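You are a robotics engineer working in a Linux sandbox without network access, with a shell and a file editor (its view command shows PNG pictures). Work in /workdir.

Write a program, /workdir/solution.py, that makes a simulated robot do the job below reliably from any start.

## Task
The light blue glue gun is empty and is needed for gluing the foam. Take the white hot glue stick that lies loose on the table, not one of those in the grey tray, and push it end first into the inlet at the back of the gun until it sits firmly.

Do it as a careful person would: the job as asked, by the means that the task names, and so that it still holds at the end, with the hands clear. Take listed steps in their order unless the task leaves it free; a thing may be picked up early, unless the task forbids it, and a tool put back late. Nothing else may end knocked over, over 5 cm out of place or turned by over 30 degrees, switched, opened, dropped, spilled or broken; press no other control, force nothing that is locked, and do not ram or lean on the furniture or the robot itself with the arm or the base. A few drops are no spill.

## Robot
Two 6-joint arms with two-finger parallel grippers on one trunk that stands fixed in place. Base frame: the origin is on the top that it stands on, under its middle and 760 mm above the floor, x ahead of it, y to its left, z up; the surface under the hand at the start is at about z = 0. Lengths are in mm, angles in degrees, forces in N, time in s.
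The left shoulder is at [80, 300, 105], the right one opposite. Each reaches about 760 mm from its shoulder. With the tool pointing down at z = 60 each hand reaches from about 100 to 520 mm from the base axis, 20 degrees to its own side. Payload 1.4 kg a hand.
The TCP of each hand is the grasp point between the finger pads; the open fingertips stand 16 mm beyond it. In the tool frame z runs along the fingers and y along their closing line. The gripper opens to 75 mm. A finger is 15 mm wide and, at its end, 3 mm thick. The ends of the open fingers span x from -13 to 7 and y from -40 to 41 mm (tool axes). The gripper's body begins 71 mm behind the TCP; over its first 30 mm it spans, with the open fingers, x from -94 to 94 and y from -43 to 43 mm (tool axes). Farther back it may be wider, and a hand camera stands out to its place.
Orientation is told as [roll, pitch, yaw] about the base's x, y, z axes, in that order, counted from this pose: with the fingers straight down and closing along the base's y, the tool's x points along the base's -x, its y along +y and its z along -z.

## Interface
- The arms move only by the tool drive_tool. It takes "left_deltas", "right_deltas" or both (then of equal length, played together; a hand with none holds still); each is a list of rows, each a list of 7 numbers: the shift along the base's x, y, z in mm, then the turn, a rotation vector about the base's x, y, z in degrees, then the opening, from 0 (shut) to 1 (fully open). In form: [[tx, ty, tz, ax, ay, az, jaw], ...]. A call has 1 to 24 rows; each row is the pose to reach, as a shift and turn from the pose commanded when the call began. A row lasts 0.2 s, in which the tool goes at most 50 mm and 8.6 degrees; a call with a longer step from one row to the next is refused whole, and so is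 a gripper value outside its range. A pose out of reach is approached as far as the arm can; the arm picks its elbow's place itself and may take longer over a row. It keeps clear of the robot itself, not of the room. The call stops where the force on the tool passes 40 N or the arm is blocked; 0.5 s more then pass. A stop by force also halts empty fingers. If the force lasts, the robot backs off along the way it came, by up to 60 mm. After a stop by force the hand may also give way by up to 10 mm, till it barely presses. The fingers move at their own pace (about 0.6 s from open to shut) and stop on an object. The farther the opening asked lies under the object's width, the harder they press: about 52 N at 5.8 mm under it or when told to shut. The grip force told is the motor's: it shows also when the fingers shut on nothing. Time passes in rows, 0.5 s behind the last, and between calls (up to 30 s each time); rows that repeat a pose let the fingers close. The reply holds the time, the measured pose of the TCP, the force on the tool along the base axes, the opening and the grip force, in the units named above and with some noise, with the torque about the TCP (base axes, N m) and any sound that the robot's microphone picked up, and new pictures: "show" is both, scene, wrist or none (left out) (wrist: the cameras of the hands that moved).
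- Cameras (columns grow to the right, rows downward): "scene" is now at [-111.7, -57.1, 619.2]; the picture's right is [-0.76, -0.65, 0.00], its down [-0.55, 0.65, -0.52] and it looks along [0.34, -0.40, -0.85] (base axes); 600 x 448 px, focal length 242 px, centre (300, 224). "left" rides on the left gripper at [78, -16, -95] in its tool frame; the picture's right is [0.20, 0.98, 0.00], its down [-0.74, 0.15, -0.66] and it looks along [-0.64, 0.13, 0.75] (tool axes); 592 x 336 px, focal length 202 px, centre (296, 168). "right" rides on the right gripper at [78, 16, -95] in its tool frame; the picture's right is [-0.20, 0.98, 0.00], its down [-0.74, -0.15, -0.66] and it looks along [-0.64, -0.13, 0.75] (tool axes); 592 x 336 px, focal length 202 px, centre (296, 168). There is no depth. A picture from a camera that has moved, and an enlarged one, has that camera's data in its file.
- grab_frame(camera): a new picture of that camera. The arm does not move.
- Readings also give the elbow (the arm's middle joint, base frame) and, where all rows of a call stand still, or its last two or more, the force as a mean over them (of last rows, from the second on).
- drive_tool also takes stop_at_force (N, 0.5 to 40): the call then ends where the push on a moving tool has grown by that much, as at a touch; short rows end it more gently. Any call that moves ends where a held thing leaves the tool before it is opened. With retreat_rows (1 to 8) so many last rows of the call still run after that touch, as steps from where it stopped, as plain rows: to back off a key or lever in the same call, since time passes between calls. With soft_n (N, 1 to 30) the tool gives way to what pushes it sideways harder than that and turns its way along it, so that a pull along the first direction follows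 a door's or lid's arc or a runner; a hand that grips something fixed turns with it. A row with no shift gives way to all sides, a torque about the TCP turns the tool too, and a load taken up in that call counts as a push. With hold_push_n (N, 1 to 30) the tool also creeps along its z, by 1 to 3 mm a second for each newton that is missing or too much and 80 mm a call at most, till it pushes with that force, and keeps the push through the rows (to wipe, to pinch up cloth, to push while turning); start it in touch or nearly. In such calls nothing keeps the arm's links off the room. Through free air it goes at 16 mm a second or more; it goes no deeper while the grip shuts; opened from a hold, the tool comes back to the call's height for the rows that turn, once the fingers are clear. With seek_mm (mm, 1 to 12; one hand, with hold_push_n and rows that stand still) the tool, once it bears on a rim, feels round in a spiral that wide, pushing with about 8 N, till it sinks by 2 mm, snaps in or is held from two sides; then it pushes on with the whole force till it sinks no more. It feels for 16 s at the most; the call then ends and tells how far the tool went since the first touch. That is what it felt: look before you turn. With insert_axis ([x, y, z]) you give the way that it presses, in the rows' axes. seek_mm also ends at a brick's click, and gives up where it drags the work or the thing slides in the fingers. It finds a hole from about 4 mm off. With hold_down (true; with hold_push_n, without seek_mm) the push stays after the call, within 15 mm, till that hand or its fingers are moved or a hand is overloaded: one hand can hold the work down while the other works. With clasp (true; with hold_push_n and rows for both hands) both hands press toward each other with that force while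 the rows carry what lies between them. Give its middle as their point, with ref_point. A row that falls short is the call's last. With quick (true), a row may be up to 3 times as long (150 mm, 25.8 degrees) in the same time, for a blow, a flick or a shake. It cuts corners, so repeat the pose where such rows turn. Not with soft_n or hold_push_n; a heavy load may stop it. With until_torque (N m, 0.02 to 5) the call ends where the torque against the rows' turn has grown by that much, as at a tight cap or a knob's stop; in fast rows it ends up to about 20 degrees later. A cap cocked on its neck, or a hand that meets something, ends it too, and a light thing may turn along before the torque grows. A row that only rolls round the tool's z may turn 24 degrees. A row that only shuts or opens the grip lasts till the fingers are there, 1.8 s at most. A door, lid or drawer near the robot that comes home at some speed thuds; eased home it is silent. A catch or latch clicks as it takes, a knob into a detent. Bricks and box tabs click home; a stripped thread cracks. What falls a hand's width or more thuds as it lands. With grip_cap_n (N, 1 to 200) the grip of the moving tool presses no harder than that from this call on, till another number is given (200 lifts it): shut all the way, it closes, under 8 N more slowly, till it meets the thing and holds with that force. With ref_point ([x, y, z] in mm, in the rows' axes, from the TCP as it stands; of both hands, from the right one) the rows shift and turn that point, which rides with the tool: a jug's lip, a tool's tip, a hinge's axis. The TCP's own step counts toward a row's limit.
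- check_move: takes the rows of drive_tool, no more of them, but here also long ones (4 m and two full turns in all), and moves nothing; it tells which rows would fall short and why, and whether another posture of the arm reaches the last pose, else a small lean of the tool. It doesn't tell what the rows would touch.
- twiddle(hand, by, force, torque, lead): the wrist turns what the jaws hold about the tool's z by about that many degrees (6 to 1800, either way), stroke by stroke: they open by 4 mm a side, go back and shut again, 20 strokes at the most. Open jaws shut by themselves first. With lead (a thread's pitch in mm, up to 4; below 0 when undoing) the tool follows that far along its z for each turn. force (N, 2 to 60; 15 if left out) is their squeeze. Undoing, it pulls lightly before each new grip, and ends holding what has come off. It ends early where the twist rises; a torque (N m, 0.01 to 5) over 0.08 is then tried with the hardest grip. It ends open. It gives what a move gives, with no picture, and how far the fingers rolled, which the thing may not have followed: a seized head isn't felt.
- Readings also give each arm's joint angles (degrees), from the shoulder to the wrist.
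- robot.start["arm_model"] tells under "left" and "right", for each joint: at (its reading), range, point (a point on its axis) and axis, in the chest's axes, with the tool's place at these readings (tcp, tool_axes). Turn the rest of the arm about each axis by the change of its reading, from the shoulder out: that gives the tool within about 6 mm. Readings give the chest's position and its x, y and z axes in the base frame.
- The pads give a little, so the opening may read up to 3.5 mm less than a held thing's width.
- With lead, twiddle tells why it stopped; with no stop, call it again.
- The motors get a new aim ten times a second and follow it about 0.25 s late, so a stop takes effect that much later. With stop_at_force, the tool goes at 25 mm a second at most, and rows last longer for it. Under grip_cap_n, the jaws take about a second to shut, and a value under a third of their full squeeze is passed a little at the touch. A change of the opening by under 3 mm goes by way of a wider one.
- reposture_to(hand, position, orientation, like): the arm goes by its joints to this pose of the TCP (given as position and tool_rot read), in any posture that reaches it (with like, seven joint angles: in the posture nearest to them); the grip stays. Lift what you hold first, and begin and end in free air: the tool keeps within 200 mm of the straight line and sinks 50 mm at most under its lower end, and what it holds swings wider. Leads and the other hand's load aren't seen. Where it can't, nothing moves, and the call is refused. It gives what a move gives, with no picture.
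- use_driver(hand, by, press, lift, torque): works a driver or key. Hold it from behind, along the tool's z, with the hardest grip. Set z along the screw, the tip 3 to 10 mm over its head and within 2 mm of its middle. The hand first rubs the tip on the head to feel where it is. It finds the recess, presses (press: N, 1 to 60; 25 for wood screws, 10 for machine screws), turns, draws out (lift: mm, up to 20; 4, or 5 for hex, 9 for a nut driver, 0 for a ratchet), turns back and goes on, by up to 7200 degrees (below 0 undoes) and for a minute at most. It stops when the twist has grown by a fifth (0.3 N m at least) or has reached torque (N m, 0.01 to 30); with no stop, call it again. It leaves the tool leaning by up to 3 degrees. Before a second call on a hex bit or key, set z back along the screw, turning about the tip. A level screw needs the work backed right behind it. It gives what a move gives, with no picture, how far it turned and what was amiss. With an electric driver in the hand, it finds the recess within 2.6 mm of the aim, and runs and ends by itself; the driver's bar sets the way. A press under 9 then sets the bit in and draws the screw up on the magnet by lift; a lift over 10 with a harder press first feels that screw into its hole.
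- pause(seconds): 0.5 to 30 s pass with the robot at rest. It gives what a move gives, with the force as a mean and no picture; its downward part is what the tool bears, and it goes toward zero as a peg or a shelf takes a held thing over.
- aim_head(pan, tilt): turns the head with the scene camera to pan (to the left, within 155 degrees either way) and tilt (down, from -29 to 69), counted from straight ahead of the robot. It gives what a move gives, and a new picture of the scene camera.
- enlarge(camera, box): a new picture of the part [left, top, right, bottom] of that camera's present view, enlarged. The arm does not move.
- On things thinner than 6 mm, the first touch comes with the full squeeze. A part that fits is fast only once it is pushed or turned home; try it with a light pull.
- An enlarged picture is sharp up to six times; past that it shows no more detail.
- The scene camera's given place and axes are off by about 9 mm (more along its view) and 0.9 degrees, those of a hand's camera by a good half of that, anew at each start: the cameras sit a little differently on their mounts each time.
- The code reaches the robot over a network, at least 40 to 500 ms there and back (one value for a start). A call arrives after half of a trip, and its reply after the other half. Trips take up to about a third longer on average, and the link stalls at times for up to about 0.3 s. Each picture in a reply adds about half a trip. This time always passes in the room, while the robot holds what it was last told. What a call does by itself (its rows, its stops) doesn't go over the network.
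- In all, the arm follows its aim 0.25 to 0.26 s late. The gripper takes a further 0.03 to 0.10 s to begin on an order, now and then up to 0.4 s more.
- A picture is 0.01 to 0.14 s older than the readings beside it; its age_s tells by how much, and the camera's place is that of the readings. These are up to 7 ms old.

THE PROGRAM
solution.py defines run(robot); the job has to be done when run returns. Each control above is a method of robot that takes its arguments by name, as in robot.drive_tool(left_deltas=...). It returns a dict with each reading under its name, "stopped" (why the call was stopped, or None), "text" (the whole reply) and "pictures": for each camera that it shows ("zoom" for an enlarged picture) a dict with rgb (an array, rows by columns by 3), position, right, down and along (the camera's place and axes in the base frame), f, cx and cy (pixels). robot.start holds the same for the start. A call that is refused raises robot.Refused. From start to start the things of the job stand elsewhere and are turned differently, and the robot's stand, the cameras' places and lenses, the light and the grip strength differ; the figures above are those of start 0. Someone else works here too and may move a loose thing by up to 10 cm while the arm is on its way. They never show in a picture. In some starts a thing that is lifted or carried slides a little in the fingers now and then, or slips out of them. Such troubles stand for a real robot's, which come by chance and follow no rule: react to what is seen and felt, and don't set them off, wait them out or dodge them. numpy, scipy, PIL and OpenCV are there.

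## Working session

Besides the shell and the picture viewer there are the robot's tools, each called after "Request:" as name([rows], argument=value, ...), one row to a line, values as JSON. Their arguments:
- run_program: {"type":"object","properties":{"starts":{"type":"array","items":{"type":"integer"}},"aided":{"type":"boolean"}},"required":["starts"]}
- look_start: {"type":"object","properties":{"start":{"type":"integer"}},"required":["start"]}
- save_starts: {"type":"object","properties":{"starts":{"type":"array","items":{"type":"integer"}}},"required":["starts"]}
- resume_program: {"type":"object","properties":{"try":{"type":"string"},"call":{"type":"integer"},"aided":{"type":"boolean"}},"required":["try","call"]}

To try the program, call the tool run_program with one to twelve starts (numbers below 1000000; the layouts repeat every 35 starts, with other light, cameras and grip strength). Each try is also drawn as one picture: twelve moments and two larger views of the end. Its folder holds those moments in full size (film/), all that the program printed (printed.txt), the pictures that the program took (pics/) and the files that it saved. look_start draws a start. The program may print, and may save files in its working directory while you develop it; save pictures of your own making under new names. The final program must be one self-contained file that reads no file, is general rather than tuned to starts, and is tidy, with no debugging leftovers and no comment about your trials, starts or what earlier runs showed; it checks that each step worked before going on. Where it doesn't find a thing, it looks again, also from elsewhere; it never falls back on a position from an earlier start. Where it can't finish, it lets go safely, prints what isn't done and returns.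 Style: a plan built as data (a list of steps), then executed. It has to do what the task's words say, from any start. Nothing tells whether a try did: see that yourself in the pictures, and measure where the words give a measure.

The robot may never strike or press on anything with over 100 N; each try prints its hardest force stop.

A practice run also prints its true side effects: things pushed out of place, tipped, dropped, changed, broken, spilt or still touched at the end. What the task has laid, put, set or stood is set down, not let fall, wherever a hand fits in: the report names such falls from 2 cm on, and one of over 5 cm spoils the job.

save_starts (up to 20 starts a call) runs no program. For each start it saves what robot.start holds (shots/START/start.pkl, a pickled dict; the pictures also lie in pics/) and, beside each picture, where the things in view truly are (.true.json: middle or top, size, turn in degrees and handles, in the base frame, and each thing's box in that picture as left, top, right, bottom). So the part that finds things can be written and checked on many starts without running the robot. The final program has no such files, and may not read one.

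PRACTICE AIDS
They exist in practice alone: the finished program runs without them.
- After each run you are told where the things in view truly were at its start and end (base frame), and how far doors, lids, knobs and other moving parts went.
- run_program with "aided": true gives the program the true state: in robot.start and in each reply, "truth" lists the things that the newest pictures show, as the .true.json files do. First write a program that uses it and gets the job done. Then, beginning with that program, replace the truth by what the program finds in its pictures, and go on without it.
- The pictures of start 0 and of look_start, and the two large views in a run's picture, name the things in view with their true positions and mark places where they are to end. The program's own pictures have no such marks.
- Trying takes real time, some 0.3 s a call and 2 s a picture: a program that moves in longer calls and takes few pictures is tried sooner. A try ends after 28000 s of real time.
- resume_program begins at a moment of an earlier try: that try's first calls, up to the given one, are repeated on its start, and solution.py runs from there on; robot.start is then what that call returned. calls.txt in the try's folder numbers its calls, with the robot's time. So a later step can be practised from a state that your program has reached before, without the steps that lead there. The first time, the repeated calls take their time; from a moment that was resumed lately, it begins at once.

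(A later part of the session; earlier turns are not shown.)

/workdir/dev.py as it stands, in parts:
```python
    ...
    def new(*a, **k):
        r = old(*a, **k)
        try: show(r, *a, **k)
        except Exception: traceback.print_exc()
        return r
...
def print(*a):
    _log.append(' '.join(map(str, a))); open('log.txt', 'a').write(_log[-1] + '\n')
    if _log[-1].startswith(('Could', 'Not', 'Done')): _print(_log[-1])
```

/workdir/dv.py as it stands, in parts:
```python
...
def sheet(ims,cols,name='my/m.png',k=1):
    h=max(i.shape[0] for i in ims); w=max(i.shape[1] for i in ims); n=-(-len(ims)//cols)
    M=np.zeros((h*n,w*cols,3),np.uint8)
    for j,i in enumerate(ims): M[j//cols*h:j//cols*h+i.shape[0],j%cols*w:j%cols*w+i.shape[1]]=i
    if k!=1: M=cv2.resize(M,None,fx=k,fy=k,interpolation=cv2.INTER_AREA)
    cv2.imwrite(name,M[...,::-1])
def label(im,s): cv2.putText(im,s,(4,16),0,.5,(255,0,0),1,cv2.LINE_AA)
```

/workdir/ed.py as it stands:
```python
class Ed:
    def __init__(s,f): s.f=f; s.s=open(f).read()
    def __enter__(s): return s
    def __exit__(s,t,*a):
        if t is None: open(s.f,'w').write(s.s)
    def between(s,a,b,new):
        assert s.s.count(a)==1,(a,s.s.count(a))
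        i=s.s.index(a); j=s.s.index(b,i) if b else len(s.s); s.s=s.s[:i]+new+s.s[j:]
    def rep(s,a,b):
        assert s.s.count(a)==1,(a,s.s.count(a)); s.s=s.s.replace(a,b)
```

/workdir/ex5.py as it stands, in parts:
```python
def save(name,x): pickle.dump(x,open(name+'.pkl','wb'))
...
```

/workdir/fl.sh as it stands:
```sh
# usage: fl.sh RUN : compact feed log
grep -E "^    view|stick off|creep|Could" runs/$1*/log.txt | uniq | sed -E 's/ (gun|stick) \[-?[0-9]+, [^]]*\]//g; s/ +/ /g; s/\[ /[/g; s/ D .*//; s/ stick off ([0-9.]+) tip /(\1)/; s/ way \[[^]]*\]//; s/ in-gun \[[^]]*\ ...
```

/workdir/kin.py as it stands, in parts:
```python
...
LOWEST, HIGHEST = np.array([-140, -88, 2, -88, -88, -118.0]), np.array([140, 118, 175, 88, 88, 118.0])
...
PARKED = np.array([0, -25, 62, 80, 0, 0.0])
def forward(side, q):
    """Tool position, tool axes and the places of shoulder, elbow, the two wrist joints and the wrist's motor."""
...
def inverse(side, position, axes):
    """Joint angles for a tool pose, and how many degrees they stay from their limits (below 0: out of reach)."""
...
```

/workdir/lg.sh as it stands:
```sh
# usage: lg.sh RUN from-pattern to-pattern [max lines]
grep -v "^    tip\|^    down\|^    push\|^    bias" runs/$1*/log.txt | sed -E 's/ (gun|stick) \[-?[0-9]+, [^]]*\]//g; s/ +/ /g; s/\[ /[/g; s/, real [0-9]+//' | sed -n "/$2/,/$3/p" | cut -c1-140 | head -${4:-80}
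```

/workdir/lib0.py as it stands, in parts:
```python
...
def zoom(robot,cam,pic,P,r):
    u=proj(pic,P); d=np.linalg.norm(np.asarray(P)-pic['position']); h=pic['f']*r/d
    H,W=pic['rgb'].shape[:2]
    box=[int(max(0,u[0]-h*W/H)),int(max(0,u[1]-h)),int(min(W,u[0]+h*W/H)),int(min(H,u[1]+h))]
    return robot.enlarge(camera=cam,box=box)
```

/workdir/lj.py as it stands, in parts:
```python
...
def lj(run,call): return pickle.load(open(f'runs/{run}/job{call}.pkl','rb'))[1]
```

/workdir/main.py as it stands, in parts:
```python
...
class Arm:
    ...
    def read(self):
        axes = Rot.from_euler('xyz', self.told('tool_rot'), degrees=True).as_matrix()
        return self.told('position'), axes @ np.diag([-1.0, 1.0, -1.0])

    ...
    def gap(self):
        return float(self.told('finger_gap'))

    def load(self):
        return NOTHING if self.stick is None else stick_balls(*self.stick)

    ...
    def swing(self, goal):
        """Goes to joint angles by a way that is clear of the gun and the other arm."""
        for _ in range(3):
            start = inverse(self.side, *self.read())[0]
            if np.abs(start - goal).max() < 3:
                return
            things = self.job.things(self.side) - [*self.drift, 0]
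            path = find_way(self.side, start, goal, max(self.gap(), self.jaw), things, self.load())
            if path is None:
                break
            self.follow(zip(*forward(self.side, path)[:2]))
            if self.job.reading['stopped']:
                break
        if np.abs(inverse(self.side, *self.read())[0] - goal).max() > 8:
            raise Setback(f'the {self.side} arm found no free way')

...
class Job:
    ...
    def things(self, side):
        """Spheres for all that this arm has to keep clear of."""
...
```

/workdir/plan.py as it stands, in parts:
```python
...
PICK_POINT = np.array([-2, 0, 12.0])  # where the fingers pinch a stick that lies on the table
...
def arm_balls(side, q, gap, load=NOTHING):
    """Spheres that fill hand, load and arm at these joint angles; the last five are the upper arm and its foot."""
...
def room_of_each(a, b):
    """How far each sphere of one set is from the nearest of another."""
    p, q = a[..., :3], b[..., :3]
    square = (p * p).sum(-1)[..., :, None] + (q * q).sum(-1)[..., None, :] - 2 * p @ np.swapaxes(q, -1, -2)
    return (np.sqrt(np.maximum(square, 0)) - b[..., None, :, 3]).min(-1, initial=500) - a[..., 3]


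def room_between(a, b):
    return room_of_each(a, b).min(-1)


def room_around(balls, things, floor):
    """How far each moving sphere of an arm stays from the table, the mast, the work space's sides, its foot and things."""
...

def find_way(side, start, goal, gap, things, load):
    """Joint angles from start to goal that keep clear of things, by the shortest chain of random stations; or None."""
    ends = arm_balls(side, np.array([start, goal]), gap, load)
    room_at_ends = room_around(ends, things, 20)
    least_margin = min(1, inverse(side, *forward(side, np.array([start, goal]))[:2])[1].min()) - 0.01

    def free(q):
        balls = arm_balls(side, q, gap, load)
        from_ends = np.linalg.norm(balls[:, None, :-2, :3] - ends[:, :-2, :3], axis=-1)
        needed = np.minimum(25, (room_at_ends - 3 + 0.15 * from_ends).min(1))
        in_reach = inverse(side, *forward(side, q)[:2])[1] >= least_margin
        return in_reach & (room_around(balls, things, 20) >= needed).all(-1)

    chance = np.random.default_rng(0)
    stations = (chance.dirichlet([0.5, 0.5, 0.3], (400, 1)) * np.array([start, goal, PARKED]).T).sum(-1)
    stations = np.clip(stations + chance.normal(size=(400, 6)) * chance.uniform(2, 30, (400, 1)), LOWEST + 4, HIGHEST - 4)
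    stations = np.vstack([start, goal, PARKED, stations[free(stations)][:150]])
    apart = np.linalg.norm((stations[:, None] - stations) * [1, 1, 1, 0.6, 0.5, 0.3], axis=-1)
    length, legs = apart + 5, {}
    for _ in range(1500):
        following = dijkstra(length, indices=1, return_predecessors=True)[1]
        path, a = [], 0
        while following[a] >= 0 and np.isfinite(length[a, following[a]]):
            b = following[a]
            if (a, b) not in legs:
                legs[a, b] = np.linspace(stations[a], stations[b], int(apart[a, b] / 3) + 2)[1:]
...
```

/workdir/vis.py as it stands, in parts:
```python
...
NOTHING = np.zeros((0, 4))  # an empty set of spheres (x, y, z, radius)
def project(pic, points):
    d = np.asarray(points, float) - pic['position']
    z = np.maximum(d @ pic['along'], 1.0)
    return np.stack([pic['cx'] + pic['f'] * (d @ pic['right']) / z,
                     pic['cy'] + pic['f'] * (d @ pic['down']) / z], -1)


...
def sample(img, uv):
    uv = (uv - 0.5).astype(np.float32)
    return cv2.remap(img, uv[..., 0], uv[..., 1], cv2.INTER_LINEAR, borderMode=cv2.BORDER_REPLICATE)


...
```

View /workdir/runs/036_start102/film.png

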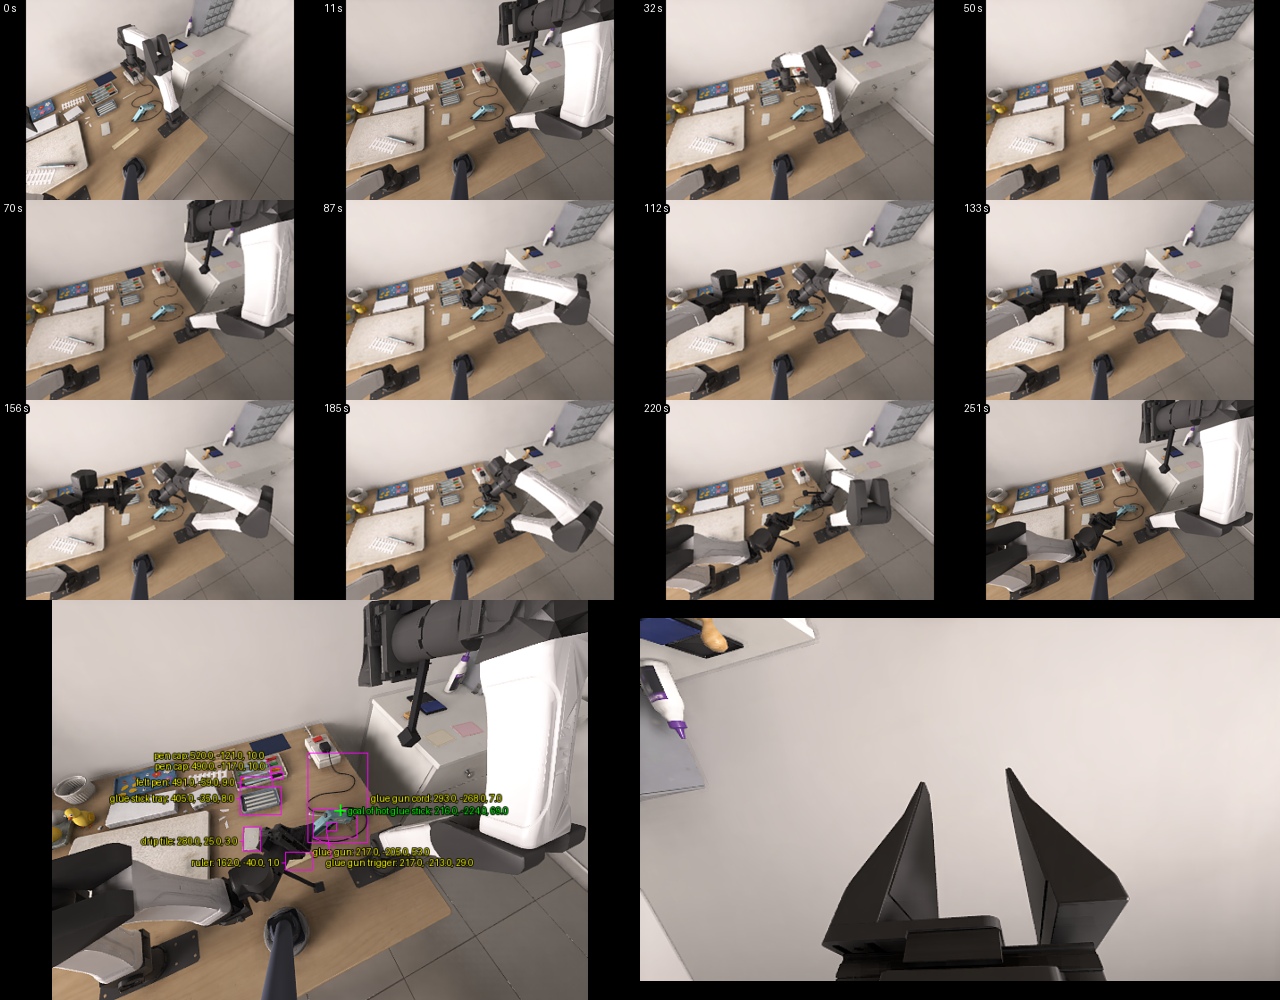

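```bash
cd /workdir && cat lj.py && cat > t1.py <<'EOF'
from lj import *
j=lj('036_start102',233); a=j.arms['left']
start=inverse('left',*a.read())[0]; things=j.things('left')-[*a.drift,0]
print(start,a.drift,a.gap(),a.jaw,j.depth,j.stick_is, inverse('left',*a.read())[1])
b=arm_balls('left',start,a.gap()); r=room_around(b,things,20); print(r.round())
print(room_of_each(b[:-2],things).round())
for k in range(6):
  for s in (-1,1):
    q=start.copy(); q[k]+=5*s; r2=room_around(arm_balls('left',q,a.gap()),things,20); d=np.linalg.norm(arm_balls('left',q,a.gap())[:-2,:3]-b[:-2,:3],axis=1)
    need=np.minimum(25,r-3+.15*d); print(k,s,np.nonzero(r2<need)[0])
EOF
python3 t1.py
```

```text
import sys,types,pickle
import main
from main import *
m=sys.modules['devstate']=types.ModuleType('devstate'); m.Job,m.Arm=main.Job,main.Arm
np.set_printoptions(precision=1,suppress=True,linewidth=200)
def lj(run,call): return pickle.load(open(f'runs/{run}/job{call}.pkl','rb'))[1]
[-82.9  12.6 148.5 -68.4  37.4 -48.5] [-17.   21.9   1.3] 27.7 27.7 28.92703065073591 unchecked 19.612753042441327
[ 29.  37.  33.  48.  45.  46.  62.  60.  63.  62.  76.  86.  25.  33.  29.  45.  41.  42.  58.  56.  60.  73.  73.  83.  93.  81.  62.  93.  92.  85. 102. 101. 105.  91.  81.  76.  59.  26.  63.
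  53.  61.  73.  90. 109. 130. 151. 172. 196. 172. 107.]
[ 29.  37.  33.  48.  45.  46.  62.  60.  63.  76.  76.  86.  25.  33.  29.  45.  41.  42.  58.  56.  60.  73.  73.  83.  93.  91.  95.  93.  92.  96. 102. 101. 105. 104. 131. 127. 136. 123. 168.
 157. 190. 220. 247. 279. 315. 354. 394. 394. 387. 390.]
0 -1 []
0 1 [12 13 14 15]
1 -1 [0]
1 1 [ 0 37]
2 -1 [0 1 2 3 4]
2 1 [37]
3 -1 [0 2]
3 1 [37]
4 -1 []
4 1 [12 13 14]
5 -1 []
5 1 [37]
```

```bash
cd /workdir && cp plan.py plan_v4.py && python3 - <<'EOF'
from ed import Ed
with Ed('plan.py') as e:
    e.between('def find_way(',None,'''def find_way(side, start, goal, gap, things, load, clearance):
    """Joint angles from start to goal that keep clear of things, by the shortest chain of random stations; or None."""
    both = np.array([start, goal])
    ends, (positions, axes, _) = arm_balls(side, both, gap, load), forward(side, both)
    room_at_ends = room_around(ends, things, 20)
    least_margin = min(1, inverse(side, positions, axes)[1].min()) - 0.01

    def free(q):
        balls = arm_balls(side, q, gap, load)
        from_ends = np.linalg.norm(balls[:, None, :-2, :3] - ends[:, :-2, :3], axis=-1)
        needed = np.minimum(clearance, (room_at_ends - 3 + 0.15 * from_ends).min(1))
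        in_reach = inverse(side, *forward(side, q)[:2])[1] >= least_margin
        return in_reach & (room_around(balls, things, 20) >= needed).all(-1)

    chance = np.random.default_rng(clearance)
    stations = (chance.dirichlet([0.5, 0.5, 0.3], (400, 1)) * np.array([start, goal, PARKED]).T).sum(-1)
    stations += chance.normal(size=(400, 6)) * chance.uniform(2, 30, (400, 1))
    nearby = inverse(side, positions + chance.uniform([-60, -60, 0], [60, 60, 90], (15, 2, 3)), axes)[0]
    stations = np.clip(np.vstack([*nearby, stations]), LOWEST + 4, HIGHEST - 4)
    stations = np.vstack([start, goal, PARKED, stations[free(stations)][:170]])
'''+open('plan_v4.py').read().split("stations[free(stations)][:150]])\n")[1])
with Ed('main.py') as e:
    e.rep('''            path = find_way(self.side, start, goal, max(self.gap(), self.jaw), things, self.load())
            if path is None:
''','''            ways = (find_way(self.side, start, goal, max(self.gap(), self.jaw), things, self.load(), clearance)
                    for clearance in (25, 17, 10))
            path = next((way for way in ways if way is not None), None)
            if path is None:
''')
EOF
cat >> t1.py <<'EOF'
import time
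for c in (25,17,10):
    t=time.time(); p=find_way('left',start,PARKED,a.gap(),things,NOTHING,c); print(c,None if p is None else (len(p),room_around(arm_balls('left',p,a.gap()),things,20).min()),time.time()-t)
EOF
python3 t1.py | tail -3; sh lg.sh 036_start77 "== pick the" "== bring" 70 | grep -v "way left\|way right\|loose\|standing\|gun share\|== \|end " | head -40; grep down runs/036_start77/log.txt | head -20
```

```text
25 None 2.0938479900360107
17 (56, np.float64(17.0880746840115)) 1.3633711338043213
10 (54, np.float64(10.129800948784837)) 0.4454343318939209
 pick 0.4 l -8 48 -8
 #3 spot [(0.97, [-24.0, -27.0], 87.0), (0.6, [89.0, 17.0], 96.0), (0.46, [-25.0, -77.0], 84.0)]
 #4 sides 1.00 off [0. 3.6] w 7.7 len 84
 pick 0.9 l -16 48 -8
 #5 sides 1.00 off [13.3 9. ] w 8.4 len 84
 #6 sides 1.00 off [2.3 1.7] w 7.7 len 90
 ! 21 ["left hand out of reach, approached as far as the arm can: row 1 (row 1: the arm would meet the robot's body; s"]
 ! 22 ["left hand out of reach, approached as far as the arm can: row 2 (row 2: the arm would meet the robot's body; s"]
 ! 23 ["left hand out of reach, approached as far as the arm can: row 2 (row 2: the arm would meet the robot's body; s"]
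 ! 24 ["left hand out of reach, approached as far as the arm can: row 3 (row 3: the arm would meet the robot's body; s"]
 ! 25 ["left hand out of reach, approached as far as the arm can: row 2 (row 2: the arm would meet the robot's body; s"]
 ! 26 ["left hand out of reach, approached as far as the arm can: row 2 (row 2: the arm would meet the robot's body; s"]
 ! 27 ["left hand out of reach, approached as far as the arm can: row 2 (row 2: the arm would meet the robot's body; s"]
 ! 28 ["left hand out of reach, approached as far as the arm can: row 2 (row 2: the arm would meet the robot's body; s"]
 ! 29 ["left hand out of reach, approached as far as the arm can: row 2 (row 2: the arm would meet the robot's body; s"]
 ! 30 ["left hand out of reach, approached as far as the arm can: row 1 (row 1: the arm would meet the robot's body; s"]
 grip left 0 0.1 at [59.6 -104. 35. ]
 grip left 22.0 21.6 at [59.8 -103.1 63.8]
Could not pick the stick up: the stick is not in the fingers.
 #8 sides 1.00 off [0.7 0.6] w 6.8 len 84
 pick 1.2 l -8 48 -8
 #9 spot [(1.0, [-24.0, -27.0], 87.0), (0.61, [87.0, 17.0], 96.0), (0.45, [-22.0, -81.0], 96.0)]
 #10 sides 1.00 off [0.1 3.4] w 7.6 len 84
 pick 1.9 l -16 48 -8
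 #11 sides 1.00 off [14.7 10.8] w 8.4 len 84
 #12 sides 1.00 off [0.9 0.4] w 7.7 len 90
 ! 50 ["left hand out of reach, approached as far as the arm can: row 1 (row 1: the arm would meet the robot's body; s"]
 ! 51 ["left hand out of reach, approached as far as the arm can: row 2 (row 2: the arm would meet the robot's body; s"]
 ! 53 ["left hand out of reach, approached as far as the arm can: row 2 (row 2: the arm would meet the robot's body; s"]
 ! 54 ["left hand out of reach, approached as far as the arm can: row 2 (row 2: the arm would meet the robot's body; s"]
 ! 55 ["left hand out of reach, approached as far as the arm can: row 2 (row 2: the arm would meet the robot's body; s"]
 ! 56 ["left hand out of reach, approached as far as the arm can: row 2 (row 2: the arm would meet the robot's body; s"]
 ! 57 ["left hand out of reach, approached as far as the arm can: row 3 (row 3: the arm would meet the robot's body; s"]
 ! 59 ["left hand out of reach, approached as far as the arm can: row 1 (row 1: the arm would meet the robot's body; s"]
 grip left 0 0.0 at [59.6 -105.6 31.9]
 grip left 22.0 21.9 at [57.9 -104.5 63.4]
Could not pick the stick up: the stick is not in the fingers.
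 #14 sides 1.00 off [0.7 0.6] w 6.8 len 84
    down [  59.4 -104.5   31.2] [ 0.4 -4.1  0. ]
    down [  59.7 -104.3   19.7] [-0.7  5.4  0.7]
    down [  59.4 -104.1   19.4] [ 1.  -2.5  6.5]
```

```bash
cd /workdir && grep -E "bias|grip left 0|== bring" runs/036_start77/log.txt | head -13; grep -m1 -A3 "would meet" runs/036_start77/calls.txt | cut -c1-600; ls runs/036_start77/job*.pkl | tr '\n' ' '
```

```text
    bias left [20.3 41.  -0. ] [0.  0.  2.9]
    bias left [ 30.9  28.6 -12.8] [0. 0. 0.]
    bias left [ 33.   26.2 -17.5] [ 0.   0.  -0.4]
    grip left 0 0.1 at [  59.6 -104.    35. ]
    bias left [20.5 40.4  0. ] [0.  0.  2.9]
    bias left [ 32.5  28.9 -12.7] [0.  0.  0.3]
    bias left [ 33.   26.3 -17.3] [ 0.   0.  -0.5]
    grip left 0 0.0 at [  59.6 -105.6   31.9]
    bias left [20.8 40.1  0. ] [0.  0.  2.9]
    bias left [ 32.2  28.1 -12.2] [0. 0. 1.]
    bias left [ 31.6  25.6 -16.9] [0.  0.  0.3]
    grip left 0 4.9 at [  58.6 -104.1   17.3]
== bring the stick behind the inlet (call 83, t 125.4, real 164) gun [228, -165, 53, 73, 0] stick [45, -104, 40]
runs/036_start77/job0.pkl runs/036_start77/job10.pkl runs/036_start77/job101.pkl runs/036_start77/job145.pkl runs/036_start77/job146.pkl runs/036_start77/job168.pkl runs/036_start77/job177.pkl runs/036_start77/job183.pkl runs/036_start77/job186.pkl runs/036_start77/job2.pkl runs/036_start77/job32.pkl runs/036_start77/job33.pkl runs/036_start77/job36.pkl runs/036_start77/job39.pkl runs/036_start77/job4.pkl runs/036_start77/job61.pkl runs/036_start77/job62.pkl runs/036_start77/job65.pkl runs/036_start77/job68.pkl runs/036_start77/job7.pkl runs/036_start77/job83.pkl runs/036_start77/job89.pkl 
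```

```bash
cd /workdir && cat > t2.py <<'EOF'
from lj import *
j=lj('036_start77',83); drift=np.array([33,26.2,-17.5])
for (side,(p,R)),z in zip(j.tried,(35,32,17)):
    p=np.array([59.6,-104,z]); q=inverse(side,p-drift,R)[0]; b=arm_balls(side,q,22)
    x,y,zz,r=b[:-2].T; mast=np.hypot(x+.15*zz,y)-np.where(zz-r<50,48,25)-r
    k=mast.argmin(); print(q,'mast',mast.min(),k,b[k],'cyl',(np.hypot(x,y)-r).min(), b[(np.hypot(x,y)-r).argmin()])
    o=arm_balls('right',PARKED,75); print('   other',room_between(b,o))
EOF
python3 t2.py; sh fl.sh 036_start95 330 | cut -c1-330
```

```text
[-91.3  31.1  81.2  51.4  -7.3  -3.4] mast -2.659862513037311 37 [ 21.8 -24.4 132.8  26. ] cyl 5.1624210083228945 [ 53.2  -5.9 308.8  48.4]
   other 35.88452365070309
[-91.3  31.2  81.7  50.8  -7.4  -3.4] mast -3.040379984739438 37 [ 21.8 -24.4 129.8  26. ] cyl 5.178195004660623 [ 53.2  -6.1 306.9  48.4]
   other 35.51748154252705
[-88.1  32.2  84.8  47.  -15.9  -2.6] mast 4.872756212767811 37 [ 33.1 -24.4 114.7  26. ] cyl 15.076176007000093 [ 33.1 -24.4 114.7  26. ]
   other 43.47250034995875
 view -60.0 [('head', -10, -0.08)] (4.5)[-30.7 4.4 -0.4] (0.8)[-13.9 -0.7 0.1] (0.5)[-9.9 -1 0.2] (1.2)[-5.1 -0.4 -0.6] (0.4)[-4.1 0.6 -0.5] (0.2)[-2 0.4 -0.8] (0.2)[-1.8 0.4 -0.1] (0.8)[-0.8 0.3 -0.9] (0.2)[-1.6 0.3 1.1] (0.8)[-1.4 0.2 1.3] (0.2)[-0.3 0.2 -0.6] (0.3)[1.1 -0.1 -0.3] (0.9)[3.3 -0.3 0.1] (0.1)[3.7 -0.4 -0.1]  feed
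 view -20.0 [('hand', -71, 0.35)]  line it up with the inlet: the stick was not seen at the inlet. 
 view -40.0 [('hand', -53, -0.02)] (15.4)[-43.1 -10.3 -11.1] (7.2)[-8.3 5.4 -4.7] (0.8)[-10.3 -0.5 0.6] (0.4)[-5.9 0.6 0.4] (1.7)[-3.2 1.1 -1 ] (0.6)[-1.1 0.3 -0 ] (0.5)[0.7 -0 0.1] (0.8)[3.5 0.1 -0 ] (0.5)[4.6 -0 0.4] (0.1)[5.3 -0 -0.1] (0.7)[7.8 0.1 -0.1]  creep [7.8 0.2] [7.8 0.1 -0.1] 
 creep [10.1 9.7] [10.1 0.2 -0.2] 
 feed it in: the stick jammed in the inlet. 
 bring the stick behind the inlet: it has to be taken anew. 
 view 0.0 [('hand', -67, 0.26)] (4.7)[-39.6 -1.4 -4.4] (4.4)[-18.5 3 -0.7] (1.5)[-10.8 -0 1.1] (0.4)[-5.5 0.9 -0.1] (0.9)[-5.9 1.2 -0.1] (0.7)[-3.5 -0 -0.3] (0.4)[-1.3 0.3 -0.4] (0.1)[-1.3 0.2 -0.6] (0.2)[-1.3 0.4 0.2] (0.2)[-1.4 0.3 -0.3] (0.3)[-1.3 0.2 -0.4] (0.2)[-1.9 0.2 -0.9]  creep [-1.9 5.1] [-1.9 0.2 -0.9] 
(2.8)[-1.7 -1.5 1.4] (0.4)[-1.5 -0.1 0.3] (1.2)[-1.2 0.9 -1.2] (1.1)[-0.4 0.3 0.1] (0.7)[-0.2 -0 -0 ] (0.3)[-0.3 0 -0.2] (0.6)[0.3 -0.2 0.3] (1.2)[-0.6 -0.1 -1.7]  creep [-0.6 6.7] [-0.6 -0.1 -1.7] 
(1.1)[-2.4 -0.3 1 ] (1.4)[-1.9 0.2 0.6] (1.3)[-2.5 1.5 -0.3] (0.7)[-2 1.3 0.3] (1.8)[-1.8 1.9 -1.5] (1.0)[-1.5 1.6 0.3] (0.7)[-1.4 0.1 0 ] (1.1)[-1.7 0.2 -0.3] (0.3)[-1.5 0.7 -0.1] (1.1)[-0.8 0.3 0.8] (0.7)[0 0.3 0.5] (1.1)[-0.6 0.7 -1.1] (0.5)[-1 1 -0.8] (1.2)[-0.8 1.3 -0.1] (0.2)[-0.8 1.1 -0.3]  creep [-0.8 5.8] [-0.8 1.1 -0.3
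(0.2)[-3.3 -0.1 0.8] (0.8)[-1 0 0.6] (1.6)[-0 -0.6 0.3] (0.6)[-0.4 -0.2 -1.5] (1.0)[0.4 -0.5 -0.7] (1.7)[-0.6 -0.2 -3.3] (1.2)[-1.2 0.4 -2.6] (1.7)[-0.3 0.3 -0.1] (1.3)[-1.2 0.7 -1.4] (0.1)[-1.1 0.5 -1 ] (1.1)[-0.3 0.2 0.2] (0.8)[-0.8 0.3 -1.6] (0.9)[-1 0 -1.1] (0.6)[-0.8 -0.3 -1.9] (0.1)[-1.1 -0.2 -1.9]  creep [-1.1 4.8] [-1.1 
(2.3)[-3.1 -1.5 1.7] (0.8)[-0.9 -0.8 -0.4] (1.0)[-0.3 -0.7 0.5] (0.7)[-0.1 -0.4 -0.2] (1.5)[-1 -0.3 -1.6] (0.5)[-1.2 -0.5 -0.8] (0.6)[-0.7 -1.1 -0.3] (0.3)[-1.4 -1 -0.2]  creep [-1.4 5.5] [-1.4 -1 -0.2] 
(2.6)[-1.5 -1.7 2.4] (0.2)[-0.5 -1 1.9] (1.1)[-0.7 0.3 0.1] (0.6)[-0.9 0.5 -0.1] (0.0)[-1.3 0.5 0.3] (0.8)[-0.9 0.5 0.6] (0.6)[-0.5 0.3 1.2] (0.5)[0.1 -0 2.3] (0.4)[-0.3 0.1 1.6] (0.8)[-0.6 0.5 0.2] (0.7)[-0.9 0.4 -0 ] (1.3)[-0.4 -0.1 0.7] (0.6)[0.8 -0.2 1 ] (1.4)[-0.2 0.1 -0.7]  creep [-0.2 6.3] [-0.2 0.1 -0.7] 
 feed it in: the stick did not enter the inlet. 
 view -60.0 [('head', -11, -0.06)] (2.0)[-35.9 -1.9 -1.3] (7.4)[-17.3 0.4 -7 ]  line it up with the inlet: the hand does not see the inlet. 
 view 30.0 [('head', -11, -0.06)]  line it up with the inlet: the stick was not seen at the inlet. 
 bring the stick behind the inlet: it has to be taken anew. 
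 view -60.0 [('head', -11, -0.06)] (0.9)[-34.1 1 -0.1] (0.3)[-13 -0.5 0.8] (1.0)[-9.8 -0.8 -0.1] (0.3)[-5 -0.2 -0.2] (0.1)[-3.6 -0.3 -0.1] (0.4)[-2.6 -0.3 0 ] (0.6)[-1.9 -0 0.4] (0.3)[-0.3 -0.1 0.5] (0.3)[0.2 0.1 -0.8] (0.4)[-0.2 0.1 0.1] (0.7)[2.4 0 0.1] (0.3)[3.5 -0.1 0.8] (0.3)[3.6 -0.1 0.7] (0.1)[3.5 0 0.8] (0.5)[3.2 0.2 -0.
 creep [26.3 1.4] [26.3 -0.3 -0.5] 
```

```bash
cd /workdir && grep -E "^    pick|grip|out |creep|Could|== (line|feed)|view" runs/036_start95/log.txt | sed -E 's/ (gun|stick) \[-?[0-9]+, [^]]*\]//g; s/ +/ /g; s/, t [0-9.]+, real [0-9]+//' | grep -v "clear the" | uniq | awk '/^ out/{printf "%s", $2" "; next} {print}' | cut -c1-250 | head -50; grep -n "hand does not see" -B14 runs/036_start95/log.txt | head -16 | cut -c1-150
```

```text
 pick 1.6 r -16 48 -8
 grip right 0 5.6 at [ 346.9 -344.4 13.1]
46.2  view -60.0 [('head', -10, -0.08)]
46.2  view -60.0 [('head', -10, -0.08)]
== line it up with the inlet (call 30) in-gun [-30.9 2.1 -4.4] D -30.9
46.2 == feed it in (call 40) in-gun [-5.6 -0.2 -3.3] D -5.6
46.2 Could not feed it in: the hand does not see the inlet.
 view -20.0 [('hand', -71, 0.35)]
52.8  view -20.0 [('hand', -71, 0.35)]
== line it up with the inlet (call 88) in-gun [-41.6 -0.1 0.2] D -41.5
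52.8 Could not line it up with the inlet: the stick was not seen at the inlet.
 view -40.0 [('hand', -53, -0.02)]
52.8  view -40.0 [('hand', -53, -0.02)]
== line it up with the inlet (call 104) in-gun [-44. -6.5 -16.4] D -45.1
52.8 == feed it in (call 119) in-gun [-13. -0.3 -0. ] D -12.9
52.8  creep [7.8 0.2] [ 7.8 0.1 -0.1] in-gun [-0.1 -1. -0.6] D -0.1
 creep [10.1 9.7] [10.1 0.2 -0.2] in-gun [ 1.5 -0.9 0.6] D 1.5
Could not feed it in: the stick jammed in the inlet.
Could not bring the stick behind the inlet: it has to be taken anew.
 grip right 27.5 27.1 at [ 335.7 -377.2 20.8]
 pick 3.2 r -16 44 -16
 grip right 0 5.4 at [ 327. -352.3 15.9]
47.4  view 0.0 [('hand', -67, 0.26)]
47.4  view 0.0 [('hand', -67, 0.26)]
== line it up with the inlet (call 191) in-gun [-39.9 -4.1 -3.5] D -40.0
47.4 == feed it in (call 202) in-gun [-2.1 4.9 -3.3] D -2.2
47.4  creep [-1.9 5.1] [-1.9 0.2 -0.9] in-gun [ 2.1 4. -3.9] D 1.9
47.4  creep [-0.6 6.7] [-0.6 -0.1 -1.7] in-gun [ 3.3 6. -5.5] D 2.2
47.4  creep [-0.8 5.8] [-0.8 1.1 -0.3] in-gun [ 2.9 5. -3.3] D 2.0
47.4  creep [-1.1 4.8] [-1.1 -0.2 -1.9] in-gun [ 2.7 4. -4.7] D 1.7
47.4  creep [-1.4 5.5] [-1.4 -1. -0.2] in-gun [ 2.2 4. -3.8] D 2.1
47.4  creep [-0.2 6.3] [-0.2 0.1 -0.7] in-gun [ 2.8 5. -4.6] D 1.8
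Could not feed it in: the stick did not enter the inlet.
 view -60.0 [('head', -11, -0.06)]
47.4  view -60.0 [('head', -11, -0.06)]
== line it up with the inlet (call 426) in-gun [-36.4 -2. -3.4] D -37.2
47.4 Could not line it up with the inlet: the hand does not see the inlet.
 view 30.0 [('head', -11, -0.06)]
47.0  view 30.0 [('head', -11, -0.06)]
== line it up with the inlet (call 448) in-gun [-34.8 -3. -7.3] D -35.9
47.0 Could not line it up with the inlet: the stick was not seen at the inlet.
Could not bring the stick behind the inlet: it has to be taken anew.
 grip right 27.4 27.2 at [ 320.3 -385.9 21.8]
 pick 3.8 r 8 44 0
 grip right 0 5.4 at [ 324.1 -361.6 14.4]
44.5  view -60.0 [('head', -11, -0.06)]
44.6  view -60.0 [('head', -11, -0.06)]
== line it up with the inlet (call 488) in-gun [-34.5 1. -0.9] D -35.3
44.6 45.2 == feed it in (call 499) in-gun [-6.5 -1. -0.3] D -7.3
45.2  creep [7.7 0. ] [ 7.7 -0. -0.3] in-gun [ 5.7 -1. -0.1] D 4.9
140-    bias right [-6.  18.3 -8. ] [0.  5.5 1.5]
141-  stick off 0.9 tip [ 3.3 -0.3  0.1] way [-1.   3.8] stick [416, -186, 121] gun [360, -184, 53, 178, 0] in-gun [ 1.   0.  -2.2] D 1.0
142-    #61 sides 0.36 off [0.2 0.3] w 6.2 len 32
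143-    out 46.2
144-    #62 gun share 0.86 shift [ 7.9 -2.3 -9.1] turn [0.5 0.9 0.4]
145-    #63 sides 0.96 off [0. 0.] w 7.1 len 84
146-    #64 gun share 0.56 shift [-2.9 -0.6  0.9] turn [-0.8  0.7  0.5]
147-    bias right [-5.7 18.2 -8. ] [0.  5.6 1.4]
148-  stick off 0.1 tip [ 3.7 -0.4 -0.1] way [-1.   3.9] stick [415, -186, 120] gun [360, -184, 53, 178, 0] in-gun [ 2.4  0.1 -2.4] D 2.4
149-    #65 sides 0.35 off [0.2 0.4] w 6.2 len 32
150-    out 46.2
151-    #66 gun share 0.87 shift [ 7.7 -2.3 -8.9] turn [0.5 0.9 0.4]
152-    #67 sides 0.97 off [0.7 0.9] w 7.1 len 83
153-    #68 gun share 0.54 shift [-5.  -3.1  1.2] turn [0.4 0.5 0. ]
154:Could not feed it in: the hand does not see the inlet.
--
```

```bash
cd /workdir && cat ov.py && grep -n -A42 "== line it up with the inlet (call 191" runs/036_start95/log.txt | grep -v bias | sed -E 's/ (gun|stick) \[-?[0-9]+, [^]]*\]//g; s/ +/ /g' | cut -c1-120 | head -36; grep -B6 -m1 "out 52.8" runs/036_start95/log.txt | cut -c1-100
```

```text
import sys,glob,re
from PIL import Image
# usage: ov.py run cols first last [scale]
run,cols,a,b=sys.argv[1],int(sys.argv[2]),int(sys.argv[3]),int(sys.argv[4]); k=float(sys.argv[5]) if len(sys.argv)>5 else 1
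fs=[f for f in sorted(glob.glob(f'runs/{run}*/ov*')) if a<=int(re.search(r'ov(\d+)',f).group(1))<=b]
ims=[Image.open(f) for f in fs]; w=max(i.width for i in ims); rows=[ims[i:i+cols] for i in range(0,len(ims),cols)]
hs=[max(i.height for i in r) for r in rows]; M=Image.new('RGB',(w*cols,sum(hs))); y=0
for r,h in zip(rows,hs):
    for j,i in enumerate(r): M.paste(i,(j*w,y))
    y+=h
M.resize((int(M.width*k),int(M.height*k)),Image.LANCZOS).save('my/m.png')
346:== line it up with the inlet (call 191, t 315.7, real 469) in-gun [-39.9 -4.1 -3.5] D -40.0
347- #137 sides 0.23 off [2.2 2.4] w 7.0 len 28
348- out 47.4
349- #138 gun share 0.85 shift [-0. -0.8 -0.5] turn [ 0.1 -0.1 0.1]
350- #139 sides 0.61 off [4.5 2.9] w 6.3 len 74
351- end 0.62 -4.8
353- stick off 4.7 tip [-39.6 -1.4 -4.4] way [-0.4 -0.9] in-gun [-39.3 -4.1 -4.3] D -39.4
354- #140 sides 0.26 off [0.3 2.4] w 6.9 len 28
355- out 47.4
356- #141 gun share 0.87 shift [ 0.3 -0.9 -0.5] turn [0.2 0. 0. ]
357- #142 sides 0.72 off [0. 0.8] w 6.8 len 88
358- #143 gun share 0.96 shift [ 5.1 0.1 -2.2] turn [ 0.8 -0.4 -1.3]
360- stick off 4.4 tip [-18.5 3. -0.7] way [ 7.9 -4.5] in-gun [-15.7 -1.4 0.5] D -15.7
361- #144 sides 0.45 off [0.4 0.3] w 7.2 len 31
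362- out 47.4
363- #145 gun share 0.84 shift [ 0. -0.7 -0.4] turn [ 0.1 -0. 0.2]
364- #146 sides 0.73 off [0.6 1.4] w 7.0 len 88
365- #147 gun share 0.90 shift [ 8.3 -5.9 -3.2] turn [-2.1 -0.5 2.9]
367- stick off 1.5 tip [-10.8 -0. 1.1] way [ 2.6 -1.6] in-gun [-8.2 1.8 -1.5] D -8.2
368-== feed it in (call 202, t 328.8, real 486) in-gun [-2.1 4.9 -3.3] D -2.2
369- #148 sides 0.51 off [0.8 0.5] w 6.9 len 33
370- out 47.4
371- #149 gun share 0.84 shift [ 0.1 -0.7 -0.4] turn [0.2 0. 0.1]
372- #150 sides 0.75 off [0. 0.6] w 7.0 len 88
373- #151 gun share 0.89 shift [ 7.4 -4.6 -2.2] turn [-3. -0.4 3.9]
375- stick off 0.4 tip [-5.5 0.9 -0.1] way [ 1.1 -0.5] in-gun [-2.1 4.9 -3.3] D -2.2
376- #152 sides 0.52 off [1.1 0.9] w 7.0 len 33
377- out 47.4
378- #153 gun share 0.86 shift [ 0.1 -0.5 -0.4] turn [0.1 0. 0.2]
379- #154 sides 0.75 off [0.1 1. ] w 7.1 len 88
380- #155 gun share 0.89 shift [ 7.3 -4.4 -2.1] turn [-3.3 -0.2 4. ]
382- stick off 0.9 tip [-5.9 1.2 -0.1] way [ 1.2 -0.1] in-gun [-2.1 4.9 -3.3] D -2.2
383- #156 sides 0.53 off [0.5 0.2] w 6.9 len 33
384- out 47.4
385- #157 gun share 0.86 shift [ 0. -0.9 -0.4] turn [ 0.2 -0. 0.1]
386- #158 sides 0.75 off [0.2 1.2] w 7.0 len 88
    view -20.0 [('hand', -71, 0.35)]
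    way right [ -0. -25.  62.  80.   0.   0.] [ 23. -33. 124.  44.  -4. -53.] 24
    #70 gun share 0.89 shift [ 10.1 -16.6  12.3] turn [ 0.4 -1.9 -0.2]
    bias right [ -7.   17.1 -10.2] [-0.4  1.9  0.2]
    #71 sides 0.91 off [2.1 2. ] w 7.2 len 25
    end 0.84 6.6
    out 52.8
```

```bash
cd /workdir && cat > pk.py <<'EOF'
import sys,glob,re
from PIL import Image
# usage: pk.py run cols scale n1 n2 ... : chosen overlays
run,cols,k=sys.argv[1],int(sys.argv[2]),float(sys.argv[3])
fs=[f for n in sys.argv[4:] for f in glob.glob(f'runs/{run}*/ov{int(n):03d}_*')]
ims=[Image.open(f) for f in fs]; w=max(i.width for i in ims); rows=[ims[i:i+cols] for i in range(0,len(ims),cols)]
hs=[max(i.height for i in r) for r in rows]; M=Image.new('RGB',(w*cols,sum(hs))); y=0
for r,h in zip(rows,hs):
    for j,i in enumerate(r): M.paste(i,(j*w,y))
    y+=h
M.resize((int(M.width*k),int(M.height*k)),Image.LANCZOS).save('my/m.png')
EOF
python3 pk.py 036_start95 3 0.8 19 71 137 143 146 147; ls runs/036_start95/ov0[0-2]* | tr '\n' ' '
```

```text
runs/036_start95/ov001_gun.jpg runs/036_start95/ov002_sides.jpg runs/036_start95/ov003_spot.jpg runs/036_start95/ov004_sides.jpg runs/036_start95/ov005_sides.jpg runs/036_start95/ov006_sides.jpg runs/036_start95/ov007_sides.jpg runs/036_start95/ov008_gun.jpg runs/036_start95/ov009_sides.jpg runs/036_start95/ov010_sides.jpg runs/036_start95/ov011_gun.jpg runs/036_start95/ov012_sides.jpg runs/036_start95/ov013_sides.jpg runs/036_start95/ov014_gun.jpg runs/036_start95/ov015_sides.jpg runs/036_start95/ov016_gun.jpg runs/036_start95/ov017_sides.jpg runs/036_start95/ov018_gun.jpg runs/036_start95/ov019_sides.jpg runs/036_start95/ov020_gun.jpg runs/036_start95/ov026_gun.jpg runs/036_start95/ov027_sides.jpg runs/036_start95/ov028_gun.jpg runs/036_start95/ov029_sides.jpg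 
```

View /workdir/my/m.png

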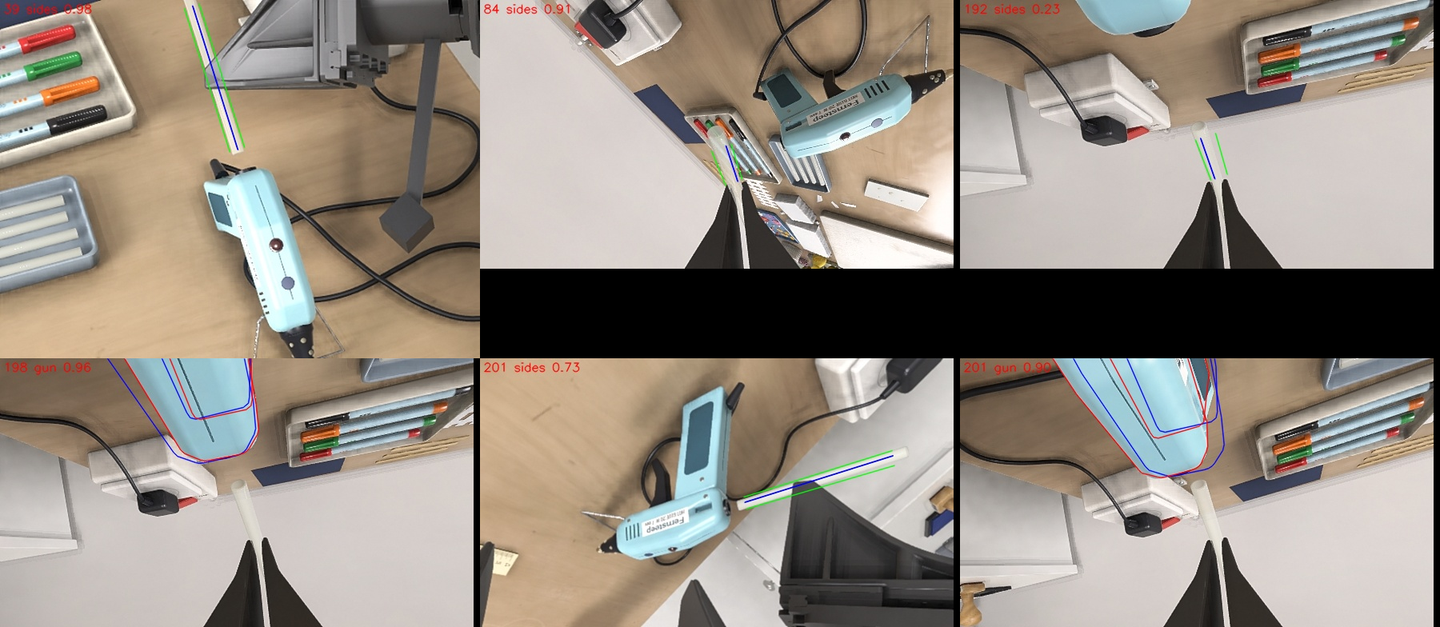

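```bash
cd /workdir && for s in 95 97 102 103; do echo $s; grep -B6 "not seen at the inlet" runs/036_start$s/log.txt | grep -E "sides|stick off|== line" | sed -E 's/ (gun|stick) \[-?[0-9]+, [^]]*\]//g; s/ +/ /g' | cut -c1-100; done
cat > pk2.py <<'EOF'
import sys,glob,re
from PIL import Image
# usage: pk2.py cols scale run:n ...
cols,k=int(sys.argv[1]),float(sys.argv[2])
fs=[f for a in sys.argv[3:] for f in glob.glob(f'runs/{a.split(":")[0]}/ov{int(a.split(":")[1]):03d}_*')]
ims=[Image.open(f) for f in fs]; w=max(i.width for i in ims); rows=[ims[i:i+cols] for i in range(0,len(ims),cols)]
hs=[max(i.height for i in r) for r in rows]; M=Image.new('RGB',(w*cols,sum(hs))); y=0
for r,h in zip(rows,hs):
    for j,i in enumerate(r): M.paste(i,(j*w,y))
    y+=h
M.resize((int(M.width*k),int(M.height*k)),Image.LANCZOS).save('my/m.png')
EOF
A=""; for s in 95 97 102 103; do for n in $(grep -B2 "not seen at the inlet" runs/036_start$s/log.txt | grep sides | sed -E 's/ *#([0-9]+).*/\1/'); do A="$A 036_start$s:$n"; done; done; echo $A; python3 pk2.py 3 0.8 $A
```

```text
95
== line it up with the inlet (call 88, t 136.4, real 233) in-gun [-41.6 -0.1 0.2] D -41.5
 #73 sides 0.17 off [0.8 0.7] w 6.6 len 34
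 #75 sides 0.59 off [3.1 0.9] w 5.9 len 74
== line it up with the inlet (call 448, t 601.4, real 898) in-gun [-34.8 -3. -7.3] D -35.9
 #441 sides 0.32 off [0.8 0.7] w 6.9 len 28
 #443 sides 0.00 off [0. 0.] w 7.0 len 74
97
 stick off 2.8 tip [-18.8 -2.1 0.3] way [-2.2 -1.6] in-gun [-32.9 2.9 -2.1] D -33.8
 #13 sides 0.60 off [1.5 0.9] w 5.8 len 29
 #15 sides 0.47 off [1.9 2.3] w 7.2 len 88
102
== line it up with the inlet (call 36, t 57.8, real 89) in-gun [-27.5 4. 3. ] D -28.4
 #12 sides 0.72 off [1.2 0.9] w 7.6 len 25
 #14 sides 0.49 off [1.6 0.6] w 8.0 len 74
103
== line it up with the inlet (call 39, t 63.8, real 109) in-gun [-37.6 -0.8 -4.3] D -38.6
 #16 sides 0.99 off [0.5 0.8] w 6.8 len 34
 #18 sides 0.73 off [2.8 1.6] w 5.5 len 74
036_start95:75 036_start95:443 036_start97:15 036_start102:14 036_start103:18
```

View /workdir/my/m.png

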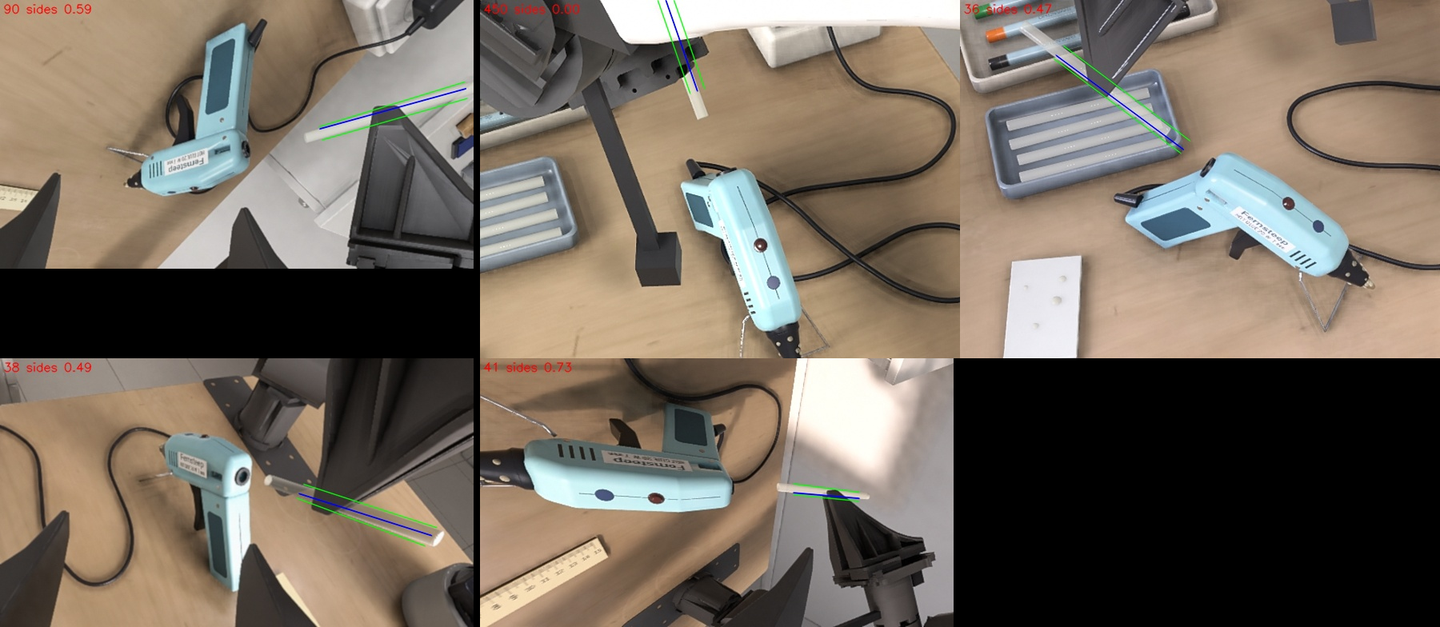

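```bash
cd /workdir && cat > own2.py <<'EOF'
from lj import *
from dv import load,label,sheet,glob
run=sys.argv[1]; j=lj(run,int(sys.argv[2])); arm=j.feeder; tip,way=arm.stick; out=[]
for n in map(int,sys.argv[3:]):
    f=glob.glob(f'runs/{run}/pics/{n:03d}*zoom.png')
    p=load(f[0]); p.update({k:arm.lens[k] for k in ('right','down','along')},position=arm.lens['position']+arm.mount)
    pts=PICK_POINT+np.arange(66,-6,-.2)[:,None,None]*way+np.arange(-12,12,.2)[None,:,None]*Y
    im=sample(p['rgb'],project(p,pts)).copy(); im[::6,60]=(255,0,0); im[100,::4]=(255,0,0); label(im,str(n)); out.append(im)
sheet(out,10)
EOF
grep -E "^ *[0-9]+.*enlarge" runs/036_start95/calls.txt | grep right | awk '{print $1}' | tr -d ':.' | awk '$1>18 && $1<135' | tr '\n' ' '; ls runs/036_start95/pics | sed -n '1,14p' | tr '\n' ' '
```

```text
000_left.json 000_left.png 000_right.json 000_right.png 000_scene.json 000_scene.png 004_left.json 004_left.png 005_right.json 005_right.png 006_scene.json 006_scene.png 007_zoom.json 007_zoom.png 
```

```bash
cd /workdir && sed -n '26,30p' runs/036_start95/calls.txt | cut -c1-150; grep -E "enlarge" runs/036_start95/calls.txt | awk '{print $1}' | tr -d ':.' | awk '$1>18 && $1<125' | tr '\n' ' '; grep -E "== (bring|line|feed)" runs/036_start95/log.txt | cut -c1-50 | head -9
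```

```text
26 51.6 s drive_tool
27 52.0 s enlarge
28 52.7 s enlarge
29 58.8 s drive_tool
30 60.1 s drive_tool
19 25 27 28 31 32 35 36 38 39 41 42 44 45 47 48 50 51 53 54 56 57 59 60 62 63 65 66 68 69 71 72 74 75 79 80 81 83 84 88 89 90 95 96 97 99 100 104 105 106 110 111 115 116 120 121 123 124 == bring the stick behind the inlet (call 25, t 44
== line it up with the inlet (call 30, t 60.1, rea
== feed it in (call 40, t 70.5, real 111) stick [4
== bring the stick behind the inlet (call 81, t 11
== line it up with the inlet (call 88, t 136.4, re
== bring the stick behind the inlet (call 97, t 15
== line it up with the inlet (call 104, t 171.8, r
== feed it in (call 119, t 190.1, real 307) stick 
== bring the stick behind the inlet (call 156, t 2
```

```bash
cd /workdir && python3 own2.py 036_start95 30 25 28 31 41 74 84 89 100 105 120
```

```text
Traceback (most recent call last):
  File "/workdir/own2.py", line 6, in <module>
    p=load(f[0]); p.update({k:arm.lens[k] for k in ('right','down','along')},position=arm.lens['position']+arm.mount)
           ~^^^
IndexError: list index out of range
```

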